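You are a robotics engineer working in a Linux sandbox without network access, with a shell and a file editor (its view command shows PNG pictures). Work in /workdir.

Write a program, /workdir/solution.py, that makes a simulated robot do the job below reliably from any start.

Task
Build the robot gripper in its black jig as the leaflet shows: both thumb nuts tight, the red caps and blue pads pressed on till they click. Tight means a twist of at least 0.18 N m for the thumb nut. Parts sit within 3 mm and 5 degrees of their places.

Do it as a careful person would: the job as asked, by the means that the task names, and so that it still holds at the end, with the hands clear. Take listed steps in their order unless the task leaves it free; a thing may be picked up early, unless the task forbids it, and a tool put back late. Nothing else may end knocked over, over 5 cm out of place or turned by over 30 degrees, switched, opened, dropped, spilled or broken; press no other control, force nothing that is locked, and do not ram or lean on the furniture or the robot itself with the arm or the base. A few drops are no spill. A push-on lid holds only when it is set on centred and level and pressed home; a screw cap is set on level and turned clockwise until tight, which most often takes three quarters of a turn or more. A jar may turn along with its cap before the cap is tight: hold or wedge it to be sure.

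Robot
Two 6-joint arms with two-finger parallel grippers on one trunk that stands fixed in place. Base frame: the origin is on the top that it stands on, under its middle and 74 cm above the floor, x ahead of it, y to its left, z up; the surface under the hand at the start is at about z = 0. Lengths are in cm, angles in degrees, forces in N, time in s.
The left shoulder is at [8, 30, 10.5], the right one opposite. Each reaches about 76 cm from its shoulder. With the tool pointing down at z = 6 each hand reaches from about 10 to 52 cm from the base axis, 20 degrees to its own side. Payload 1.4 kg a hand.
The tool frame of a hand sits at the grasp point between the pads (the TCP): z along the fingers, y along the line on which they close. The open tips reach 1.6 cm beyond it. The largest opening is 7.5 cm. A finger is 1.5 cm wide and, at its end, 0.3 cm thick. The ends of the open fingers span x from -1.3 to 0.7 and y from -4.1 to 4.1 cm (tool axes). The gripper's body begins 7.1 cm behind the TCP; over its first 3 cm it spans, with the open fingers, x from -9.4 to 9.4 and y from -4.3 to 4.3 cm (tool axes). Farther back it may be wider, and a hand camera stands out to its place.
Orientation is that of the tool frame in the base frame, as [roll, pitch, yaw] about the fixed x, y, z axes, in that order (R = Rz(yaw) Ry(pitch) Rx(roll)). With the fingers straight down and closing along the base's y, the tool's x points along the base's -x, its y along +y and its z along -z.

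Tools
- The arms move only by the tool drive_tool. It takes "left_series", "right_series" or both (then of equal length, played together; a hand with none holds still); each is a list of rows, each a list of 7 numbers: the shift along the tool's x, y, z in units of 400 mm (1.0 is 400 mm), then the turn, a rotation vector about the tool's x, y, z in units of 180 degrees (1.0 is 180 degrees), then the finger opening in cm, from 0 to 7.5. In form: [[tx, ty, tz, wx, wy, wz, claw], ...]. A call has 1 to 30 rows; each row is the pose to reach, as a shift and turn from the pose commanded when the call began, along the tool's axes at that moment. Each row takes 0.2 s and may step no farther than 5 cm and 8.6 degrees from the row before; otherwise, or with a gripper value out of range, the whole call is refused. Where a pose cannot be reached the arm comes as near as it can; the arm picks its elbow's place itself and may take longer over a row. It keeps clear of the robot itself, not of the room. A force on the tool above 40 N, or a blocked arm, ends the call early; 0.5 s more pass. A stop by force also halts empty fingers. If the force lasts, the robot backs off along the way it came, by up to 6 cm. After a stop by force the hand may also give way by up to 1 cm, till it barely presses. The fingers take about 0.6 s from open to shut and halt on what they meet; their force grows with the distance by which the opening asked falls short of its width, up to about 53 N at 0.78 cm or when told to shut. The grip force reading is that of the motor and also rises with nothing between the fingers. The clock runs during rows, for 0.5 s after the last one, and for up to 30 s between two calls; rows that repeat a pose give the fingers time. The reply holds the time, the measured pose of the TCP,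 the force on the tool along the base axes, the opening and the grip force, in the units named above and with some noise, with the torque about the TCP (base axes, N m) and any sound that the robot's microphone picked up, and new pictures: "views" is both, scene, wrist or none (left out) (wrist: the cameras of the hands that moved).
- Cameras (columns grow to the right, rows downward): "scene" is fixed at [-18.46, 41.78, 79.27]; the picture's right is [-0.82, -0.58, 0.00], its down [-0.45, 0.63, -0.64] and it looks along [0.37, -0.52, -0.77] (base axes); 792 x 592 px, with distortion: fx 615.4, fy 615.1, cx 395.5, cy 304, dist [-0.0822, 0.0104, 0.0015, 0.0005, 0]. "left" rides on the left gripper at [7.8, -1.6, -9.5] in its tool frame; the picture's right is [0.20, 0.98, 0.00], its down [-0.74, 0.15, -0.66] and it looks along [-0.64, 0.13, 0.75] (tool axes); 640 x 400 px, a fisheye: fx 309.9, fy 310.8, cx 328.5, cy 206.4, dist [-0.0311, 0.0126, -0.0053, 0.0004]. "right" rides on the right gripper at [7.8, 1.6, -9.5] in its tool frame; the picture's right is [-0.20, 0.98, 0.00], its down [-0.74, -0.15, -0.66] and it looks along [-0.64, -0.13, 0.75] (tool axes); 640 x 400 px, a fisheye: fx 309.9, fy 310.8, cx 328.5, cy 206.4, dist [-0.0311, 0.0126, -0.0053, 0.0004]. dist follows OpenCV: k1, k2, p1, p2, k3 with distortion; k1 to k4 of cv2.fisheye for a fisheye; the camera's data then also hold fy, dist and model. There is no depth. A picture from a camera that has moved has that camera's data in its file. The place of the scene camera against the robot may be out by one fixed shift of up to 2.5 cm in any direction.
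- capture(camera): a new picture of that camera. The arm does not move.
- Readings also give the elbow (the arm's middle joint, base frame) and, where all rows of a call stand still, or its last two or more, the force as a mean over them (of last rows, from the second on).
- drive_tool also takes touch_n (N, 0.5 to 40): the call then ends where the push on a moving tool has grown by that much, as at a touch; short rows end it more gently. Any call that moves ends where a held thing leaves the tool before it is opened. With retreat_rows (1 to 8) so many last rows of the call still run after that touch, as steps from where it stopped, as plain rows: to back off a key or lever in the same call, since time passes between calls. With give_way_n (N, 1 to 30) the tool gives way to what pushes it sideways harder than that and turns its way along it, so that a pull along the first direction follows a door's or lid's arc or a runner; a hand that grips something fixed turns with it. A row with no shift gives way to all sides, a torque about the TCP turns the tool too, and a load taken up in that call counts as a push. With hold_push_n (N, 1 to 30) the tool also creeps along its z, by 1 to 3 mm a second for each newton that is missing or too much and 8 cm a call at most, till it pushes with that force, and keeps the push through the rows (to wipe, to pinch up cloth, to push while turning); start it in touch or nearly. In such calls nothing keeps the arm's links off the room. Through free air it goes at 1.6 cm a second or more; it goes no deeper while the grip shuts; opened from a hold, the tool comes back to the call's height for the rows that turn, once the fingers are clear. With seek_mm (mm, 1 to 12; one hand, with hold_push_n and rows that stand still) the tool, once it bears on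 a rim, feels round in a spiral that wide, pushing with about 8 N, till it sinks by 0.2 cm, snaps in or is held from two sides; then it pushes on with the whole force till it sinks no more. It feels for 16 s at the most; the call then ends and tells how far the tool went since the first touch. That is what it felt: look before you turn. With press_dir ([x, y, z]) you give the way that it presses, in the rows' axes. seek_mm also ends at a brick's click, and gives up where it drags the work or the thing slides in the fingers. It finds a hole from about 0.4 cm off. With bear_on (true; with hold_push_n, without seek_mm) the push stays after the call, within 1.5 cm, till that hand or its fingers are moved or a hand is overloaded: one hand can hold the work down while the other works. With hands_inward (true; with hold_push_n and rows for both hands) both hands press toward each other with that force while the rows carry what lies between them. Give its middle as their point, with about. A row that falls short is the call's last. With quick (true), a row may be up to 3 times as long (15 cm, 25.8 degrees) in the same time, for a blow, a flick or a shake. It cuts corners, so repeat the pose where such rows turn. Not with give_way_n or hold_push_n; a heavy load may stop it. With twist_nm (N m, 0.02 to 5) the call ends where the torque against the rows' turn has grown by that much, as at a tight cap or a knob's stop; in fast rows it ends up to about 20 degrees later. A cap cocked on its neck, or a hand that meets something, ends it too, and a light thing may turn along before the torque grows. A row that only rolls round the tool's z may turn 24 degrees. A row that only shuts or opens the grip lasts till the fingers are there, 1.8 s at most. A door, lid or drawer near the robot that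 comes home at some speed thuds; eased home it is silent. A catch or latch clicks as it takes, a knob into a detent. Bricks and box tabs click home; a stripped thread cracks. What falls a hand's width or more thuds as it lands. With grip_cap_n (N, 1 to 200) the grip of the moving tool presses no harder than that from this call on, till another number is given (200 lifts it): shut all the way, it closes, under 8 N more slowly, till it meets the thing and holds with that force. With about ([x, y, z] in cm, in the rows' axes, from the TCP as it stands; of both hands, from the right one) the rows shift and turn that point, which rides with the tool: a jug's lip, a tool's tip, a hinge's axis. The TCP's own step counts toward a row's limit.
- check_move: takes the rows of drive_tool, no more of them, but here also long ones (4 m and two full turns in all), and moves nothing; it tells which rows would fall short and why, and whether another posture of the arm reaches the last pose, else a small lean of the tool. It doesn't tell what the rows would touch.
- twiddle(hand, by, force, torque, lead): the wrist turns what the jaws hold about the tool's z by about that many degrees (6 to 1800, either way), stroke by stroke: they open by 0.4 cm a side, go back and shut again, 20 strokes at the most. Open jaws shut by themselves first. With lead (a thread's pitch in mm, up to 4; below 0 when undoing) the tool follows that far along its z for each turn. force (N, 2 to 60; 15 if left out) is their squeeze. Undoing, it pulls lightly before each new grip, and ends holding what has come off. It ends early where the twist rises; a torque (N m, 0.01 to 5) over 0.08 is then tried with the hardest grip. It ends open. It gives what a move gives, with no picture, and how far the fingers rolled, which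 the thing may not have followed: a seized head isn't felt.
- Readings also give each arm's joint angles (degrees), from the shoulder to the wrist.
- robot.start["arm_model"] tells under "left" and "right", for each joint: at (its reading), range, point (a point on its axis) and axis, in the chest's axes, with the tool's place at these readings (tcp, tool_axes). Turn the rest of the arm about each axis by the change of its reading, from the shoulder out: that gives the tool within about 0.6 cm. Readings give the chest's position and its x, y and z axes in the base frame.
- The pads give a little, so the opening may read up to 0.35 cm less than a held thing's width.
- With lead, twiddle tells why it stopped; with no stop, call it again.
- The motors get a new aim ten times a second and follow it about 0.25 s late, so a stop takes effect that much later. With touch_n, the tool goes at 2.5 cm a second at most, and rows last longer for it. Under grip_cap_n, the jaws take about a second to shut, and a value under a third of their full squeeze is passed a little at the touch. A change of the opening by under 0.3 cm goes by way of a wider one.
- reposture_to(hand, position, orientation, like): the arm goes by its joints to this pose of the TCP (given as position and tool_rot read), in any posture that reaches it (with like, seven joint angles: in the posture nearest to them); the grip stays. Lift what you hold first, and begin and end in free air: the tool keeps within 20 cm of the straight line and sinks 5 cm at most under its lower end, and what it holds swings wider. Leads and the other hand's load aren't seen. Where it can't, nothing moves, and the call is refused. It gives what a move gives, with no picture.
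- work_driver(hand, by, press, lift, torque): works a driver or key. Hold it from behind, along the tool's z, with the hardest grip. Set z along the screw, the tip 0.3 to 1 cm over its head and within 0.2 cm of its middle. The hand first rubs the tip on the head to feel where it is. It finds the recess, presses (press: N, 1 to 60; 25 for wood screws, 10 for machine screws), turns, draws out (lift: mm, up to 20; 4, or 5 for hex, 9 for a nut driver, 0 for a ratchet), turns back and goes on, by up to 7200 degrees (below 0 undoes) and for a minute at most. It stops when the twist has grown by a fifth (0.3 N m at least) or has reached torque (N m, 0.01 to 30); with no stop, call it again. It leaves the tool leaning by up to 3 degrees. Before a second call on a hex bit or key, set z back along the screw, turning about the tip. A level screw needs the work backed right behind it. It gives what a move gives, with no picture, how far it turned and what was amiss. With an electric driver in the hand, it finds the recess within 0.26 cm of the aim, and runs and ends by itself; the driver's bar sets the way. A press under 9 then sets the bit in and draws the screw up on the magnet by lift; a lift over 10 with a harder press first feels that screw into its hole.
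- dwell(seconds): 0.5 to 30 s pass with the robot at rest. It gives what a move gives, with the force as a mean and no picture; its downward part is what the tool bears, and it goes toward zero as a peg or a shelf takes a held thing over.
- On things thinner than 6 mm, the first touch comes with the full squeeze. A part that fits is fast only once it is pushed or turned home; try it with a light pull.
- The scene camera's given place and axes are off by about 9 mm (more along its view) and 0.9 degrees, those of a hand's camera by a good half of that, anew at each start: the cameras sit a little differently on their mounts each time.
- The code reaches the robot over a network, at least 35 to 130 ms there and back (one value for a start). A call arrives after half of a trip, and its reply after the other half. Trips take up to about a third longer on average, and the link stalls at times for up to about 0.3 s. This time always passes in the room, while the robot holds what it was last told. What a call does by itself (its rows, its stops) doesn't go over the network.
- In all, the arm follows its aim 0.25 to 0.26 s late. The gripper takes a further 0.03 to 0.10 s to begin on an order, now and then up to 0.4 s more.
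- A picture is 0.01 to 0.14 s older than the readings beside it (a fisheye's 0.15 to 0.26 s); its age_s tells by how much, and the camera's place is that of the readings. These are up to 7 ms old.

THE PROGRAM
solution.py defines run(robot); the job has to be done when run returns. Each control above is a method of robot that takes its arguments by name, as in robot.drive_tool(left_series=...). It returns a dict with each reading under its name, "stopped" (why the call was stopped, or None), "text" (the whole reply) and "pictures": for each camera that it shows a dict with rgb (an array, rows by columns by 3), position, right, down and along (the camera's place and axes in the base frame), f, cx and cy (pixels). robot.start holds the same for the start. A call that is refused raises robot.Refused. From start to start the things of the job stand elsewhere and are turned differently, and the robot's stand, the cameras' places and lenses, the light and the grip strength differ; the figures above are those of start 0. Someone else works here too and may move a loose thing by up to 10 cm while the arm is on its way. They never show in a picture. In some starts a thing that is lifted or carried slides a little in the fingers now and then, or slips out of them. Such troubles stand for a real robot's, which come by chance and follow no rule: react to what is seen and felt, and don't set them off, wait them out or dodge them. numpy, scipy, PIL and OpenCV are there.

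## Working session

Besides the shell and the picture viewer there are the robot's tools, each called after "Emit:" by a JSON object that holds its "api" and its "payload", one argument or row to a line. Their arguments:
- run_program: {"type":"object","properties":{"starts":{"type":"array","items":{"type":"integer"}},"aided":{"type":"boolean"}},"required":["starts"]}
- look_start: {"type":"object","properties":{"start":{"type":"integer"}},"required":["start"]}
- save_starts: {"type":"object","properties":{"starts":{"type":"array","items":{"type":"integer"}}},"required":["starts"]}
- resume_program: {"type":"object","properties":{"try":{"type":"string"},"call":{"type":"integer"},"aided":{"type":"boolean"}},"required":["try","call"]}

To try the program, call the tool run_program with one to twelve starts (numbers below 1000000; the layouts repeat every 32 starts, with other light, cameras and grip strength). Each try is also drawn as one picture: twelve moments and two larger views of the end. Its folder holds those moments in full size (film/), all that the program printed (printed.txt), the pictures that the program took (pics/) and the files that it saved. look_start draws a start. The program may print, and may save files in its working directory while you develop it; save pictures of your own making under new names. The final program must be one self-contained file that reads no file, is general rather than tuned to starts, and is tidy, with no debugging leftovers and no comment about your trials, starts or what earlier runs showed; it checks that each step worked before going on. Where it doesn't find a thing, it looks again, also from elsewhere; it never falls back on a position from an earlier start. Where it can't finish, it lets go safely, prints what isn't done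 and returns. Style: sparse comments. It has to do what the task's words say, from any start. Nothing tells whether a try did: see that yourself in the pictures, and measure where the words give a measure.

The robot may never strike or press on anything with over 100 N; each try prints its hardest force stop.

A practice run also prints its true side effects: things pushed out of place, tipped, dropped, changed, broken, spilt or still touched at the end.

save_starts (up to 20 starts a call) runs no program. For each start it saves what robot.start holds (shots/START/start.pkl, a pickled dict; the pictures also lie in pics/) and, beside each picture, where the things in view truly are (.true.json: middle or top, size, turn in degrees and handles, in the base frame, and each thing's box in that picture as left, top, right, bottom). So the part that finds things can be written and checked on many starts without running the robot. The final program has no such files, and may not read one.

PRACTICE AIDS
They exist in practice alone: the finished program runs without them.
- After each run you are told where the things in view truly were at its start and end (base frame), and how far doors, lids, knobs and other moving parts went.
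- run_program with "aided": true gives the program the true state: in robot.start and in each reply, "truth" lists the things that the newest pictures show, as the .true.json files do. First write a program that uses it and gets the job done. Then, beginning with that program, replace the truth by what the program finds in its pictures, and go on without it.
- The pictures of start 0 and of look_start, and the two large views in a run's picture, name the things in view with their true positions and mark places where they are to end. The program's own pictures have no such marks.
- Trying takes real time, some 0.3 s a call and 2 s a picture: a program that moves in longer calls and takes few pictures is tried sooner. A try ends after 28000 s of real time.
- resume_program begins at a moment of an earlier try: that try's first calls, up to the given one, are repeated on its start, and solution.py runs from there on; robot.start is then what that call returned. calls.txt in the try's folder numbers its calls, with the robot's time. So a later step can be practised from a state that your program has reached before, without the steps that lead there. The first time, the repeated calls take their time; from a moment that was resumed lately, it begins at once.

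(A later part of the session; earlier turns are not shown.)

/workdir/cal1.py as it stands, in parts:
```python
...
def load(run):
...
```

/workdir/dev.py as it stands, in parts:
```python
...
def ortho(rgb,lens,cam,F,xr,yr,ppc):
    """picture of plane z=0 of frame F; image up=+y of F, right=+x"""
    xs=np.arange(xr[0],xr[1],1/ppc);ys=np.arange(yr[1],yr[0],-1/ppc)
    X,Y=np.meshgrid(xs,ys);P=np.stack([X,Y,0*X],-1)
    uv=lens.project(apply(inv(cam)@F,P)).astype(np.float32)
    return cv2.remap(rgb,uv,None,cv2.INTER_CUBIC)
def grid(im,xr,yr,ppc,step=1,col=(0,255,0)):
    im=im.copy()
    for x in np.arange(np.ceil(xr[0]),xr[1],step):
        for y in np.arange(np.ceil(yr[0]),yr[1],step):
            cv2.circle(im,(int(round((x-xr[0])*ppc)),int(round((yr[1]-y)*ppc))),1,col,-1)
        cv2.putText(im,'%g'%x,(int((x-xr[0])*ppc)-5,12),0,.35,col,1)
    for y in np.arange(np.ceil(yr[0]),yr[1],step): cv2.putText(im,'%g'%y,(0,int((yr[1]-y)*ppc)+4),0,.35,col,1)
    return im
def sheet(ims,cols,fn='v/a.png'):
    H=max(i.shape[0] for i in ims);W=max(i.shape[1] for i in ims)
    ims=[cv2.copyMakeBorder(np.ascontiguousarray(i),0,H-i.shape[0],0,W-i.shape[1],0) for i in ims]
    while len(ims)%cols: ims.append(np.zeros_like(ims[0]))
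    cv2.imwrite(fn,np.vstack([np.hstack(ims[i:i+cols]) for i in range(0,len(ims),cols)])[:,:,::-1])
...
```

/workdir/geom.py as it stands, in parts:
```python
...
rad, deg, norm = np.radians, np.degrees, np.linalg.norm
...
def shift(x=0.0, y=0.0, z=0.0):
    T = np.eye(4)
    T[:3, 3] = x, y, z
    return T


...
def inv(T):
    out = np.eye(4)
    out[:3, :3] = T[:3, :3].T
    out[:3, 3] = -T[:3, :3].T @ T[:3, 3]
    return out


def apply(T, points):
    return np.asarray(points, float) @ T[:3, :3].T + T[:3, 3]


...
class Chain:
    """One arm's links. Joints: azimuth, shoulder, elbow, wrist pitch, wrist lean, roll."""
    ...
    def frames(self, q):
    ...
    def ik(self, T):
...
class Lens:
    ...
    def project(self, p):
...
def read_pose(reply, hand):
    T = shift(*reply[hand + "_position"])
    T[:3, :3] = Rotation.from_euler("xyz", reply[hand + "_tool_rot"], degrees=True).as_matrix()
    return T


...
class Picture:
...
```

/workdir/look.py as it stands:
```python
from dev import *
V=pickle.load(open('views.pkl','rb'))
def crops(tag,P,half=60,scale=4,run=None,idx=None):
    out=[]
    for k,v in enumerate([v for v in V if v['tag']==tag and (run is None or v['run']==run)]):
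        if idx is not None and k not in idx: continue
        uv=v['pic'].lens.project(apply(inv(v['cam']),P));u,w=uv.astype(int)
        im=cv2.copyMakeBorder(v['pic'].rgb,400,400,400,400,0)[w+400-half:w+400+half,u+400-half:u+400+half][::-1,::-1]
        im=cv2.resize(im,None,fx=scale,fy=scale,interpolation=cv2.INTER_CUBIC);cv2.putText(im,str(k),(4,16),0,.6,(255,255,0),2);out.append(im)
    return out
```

View /workdir/v/a.png

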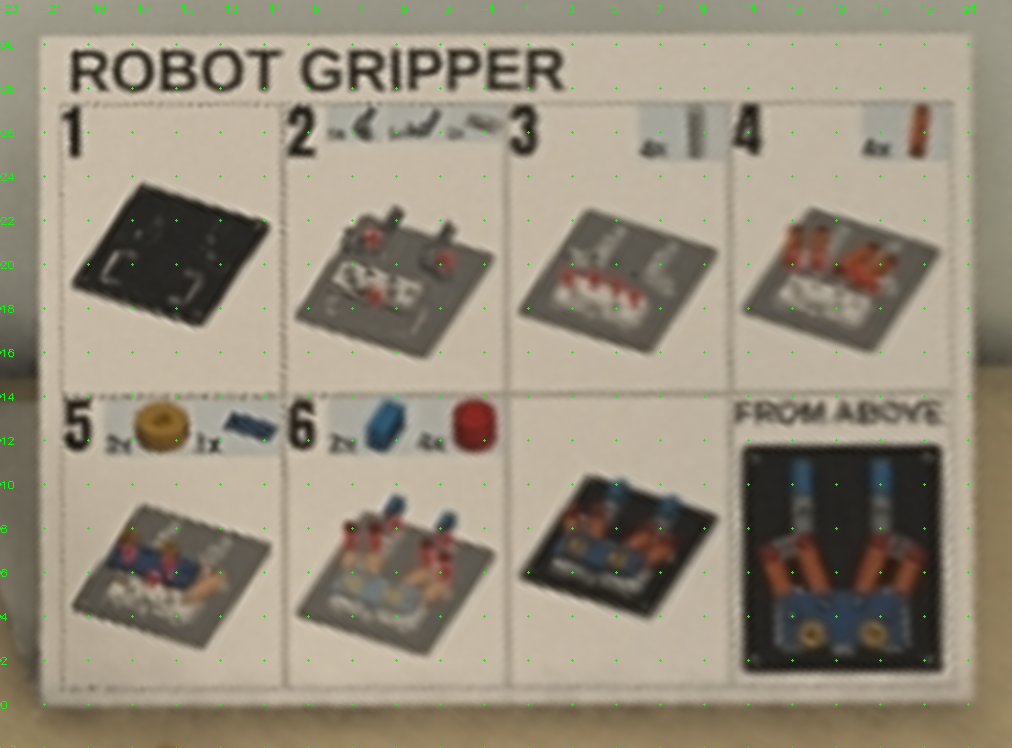

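```bash
cd /workdir && cat > t_sph.py <<'EOF'
from look import *
LINKS = [(0, 0, 0, -6, 4.6), (0, 1.5, 0, 0, 5.2), *((1, 0, 0, z, 3.8) for z in (6, 11, 16)), (1, 0, 0, 21, 5), (1, 0, 0, 26.4, 5.5),
         (2, 4, 0, 5, 5), *((2, x, 0, 6, 3.5) for x in (10, 15, 20)), (2, 24.5, 0, 6, 4.3),
         (3, 4, 0, -5, 4), (4, 0, 0, 0, 4), (6, -4.4, 0, -12, 3.8), (6, 8.6, 0, -10.4, 3.6), (6, 3, 0, -12.5, 2.5),
         *((6, x, y, -7.6, 2.3) for x in (-9, -6, -3, -0.8) for y in (-2.4, 2.4))]
JAW = [*((x, 1.3, -5.8, 1.6) for x in (-9.3, -6.5, -3.5, -0.6)), (-4.3, 0.8, -4, 1.2), (-2.4, 0.6, -2.2, 1.2), (-0.4, 0.7, -3, 1.3), (-0.5, 0.2, -0.4, 1.1)]
def spheres(F,w):
    out=[(*apply(F[k],(x,y,z)),r) for k,x,y,z,r in LINKS]
    return np.array(out+[(*apply(F[6],(x,m*(w/2+y),z)),r) for x,y,z,r in JAW for m in (1,-1)])
def over(p,cam,S,sc,box):
    im=cv2.resize((255*(p.rgb/255.)**.6).astype(np.uint8)[box[1]:box[3],box[0]:box[2]],None,fx=sc,fy=sc,interpolation=cv2.INTER_CUBIC)
    for s in S:
        c=apply(inv(cam),s[:3]);u=(p.lens.project(c)-box[:2])*sc
        if c[2]>5: cv2.circle(im,tuple(map(int,u)),int(s[3]/norm(c)*p.lens.f[0]*sc),(0,255,0),1)
    return im
ims=[]
for s,box in ((16,(130,70,680,460)),(31,(200,0,792,500))):
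    st=pickle.load(open(f'shots/{s}/start.pkl','rb'));p=Picture(st['pictures']['scene'])
    S=np.vstack([spheres(Chain(k).frames(Chain(k).ik(read_pose(st,h))),7.5) for k,h in ((1,'left'),(-1,'right'))]+[[(0,0,3,5.5)]+[(0,0,z,3) for z in (10,20,30,40,50,60)]])
    ims.append(over(p,p.given,S,1.55,box))
R=[v for v in V if v['tag']=='handR' and v['run']=='007_start9'];L=[v for v in V if v['tag']=='handL' and v['run']=='007_start9']
for k in (0,4):
    c=Chain(-1);ims.append(over(L[k]['pic'],L[k]['cam'],spheres(c.frames(c.ik(R[k]['tool'])),7.5),2.2,(130,130,500,400))[::-1,::-1])
sheet(ims,2)
EOF
python t_sph.py
```

```text
(no output)
```

View /workdir/v/a.png

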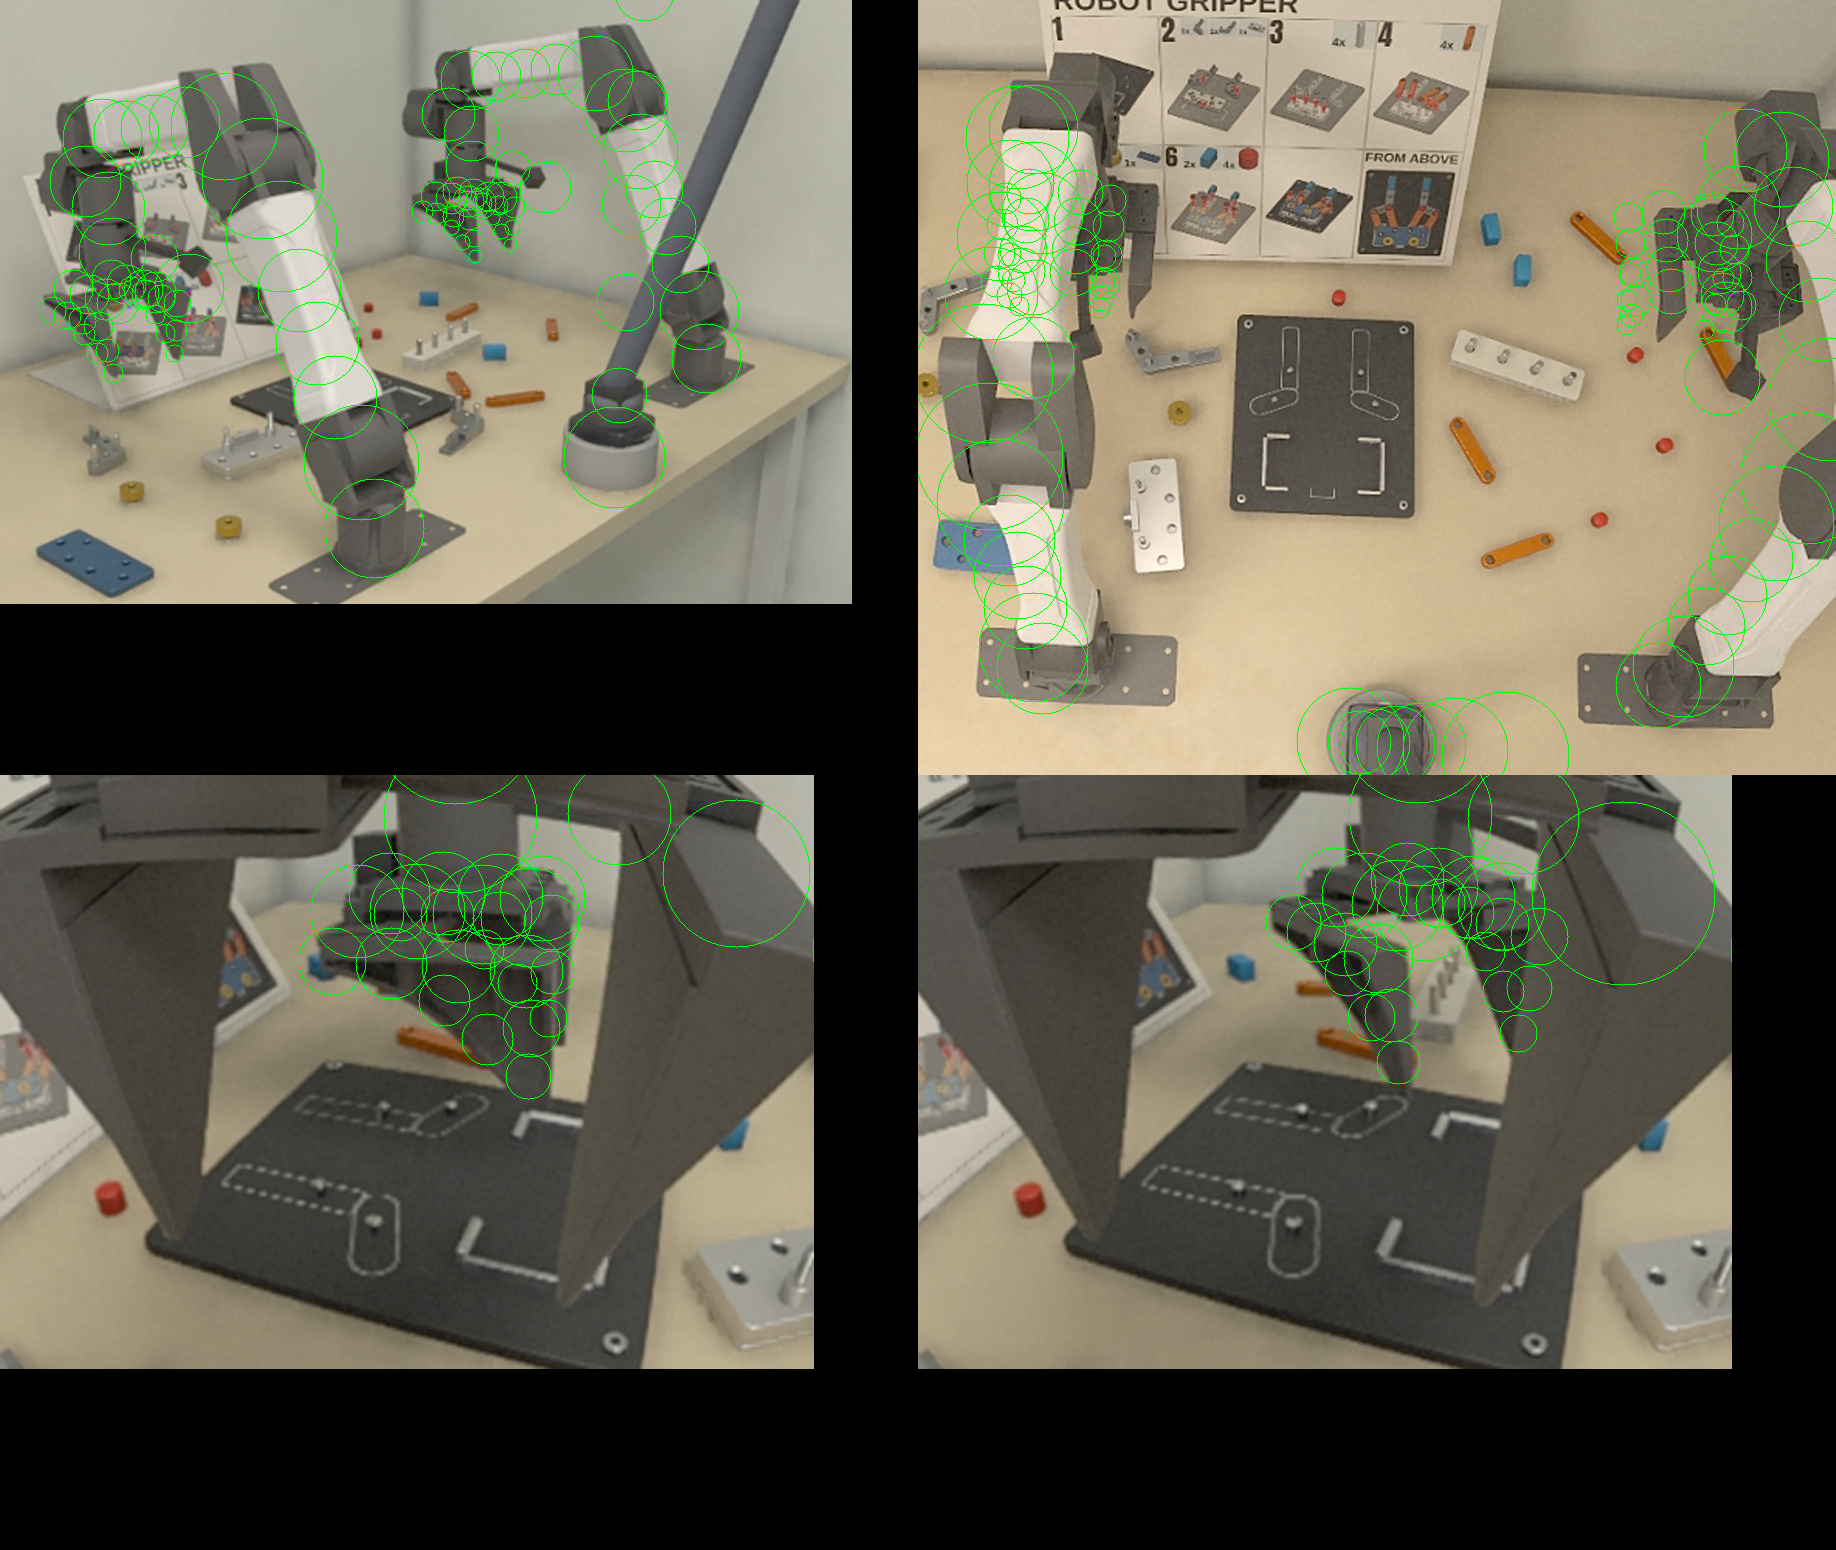

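```bash
cd /workdir && python - <<'EOF'
from look import *
ims=[]
G=[v for v in V if v['tag']=='grip' and v['run']=='007_start9' and v['grip']<1]
for v,xr in zip(G,((-85,-25),(15,75))):
    ims.append(grid(ortho(v['pic'].rgb,v['pic'].lens,v['cam'],v['jig']@shift(z=-.8),xr,(-35,45),8),xr,(-35,45),8,5))
R=pickle.load(open('jigs.pkl','rb'))
p=Picture(pickle.load(open(f'shots/12/start.pkl','rb'))['pictures']['scene'])
ims.append(grid(ortho(p.rgb,p.lens,p.given,R[12]@shift(z=-.8),(-100,-35),(-35,45),8),(-100,-35),(-35,45),8,5))
sheet(ims,3)
EOF
```

```text
(no output)
```

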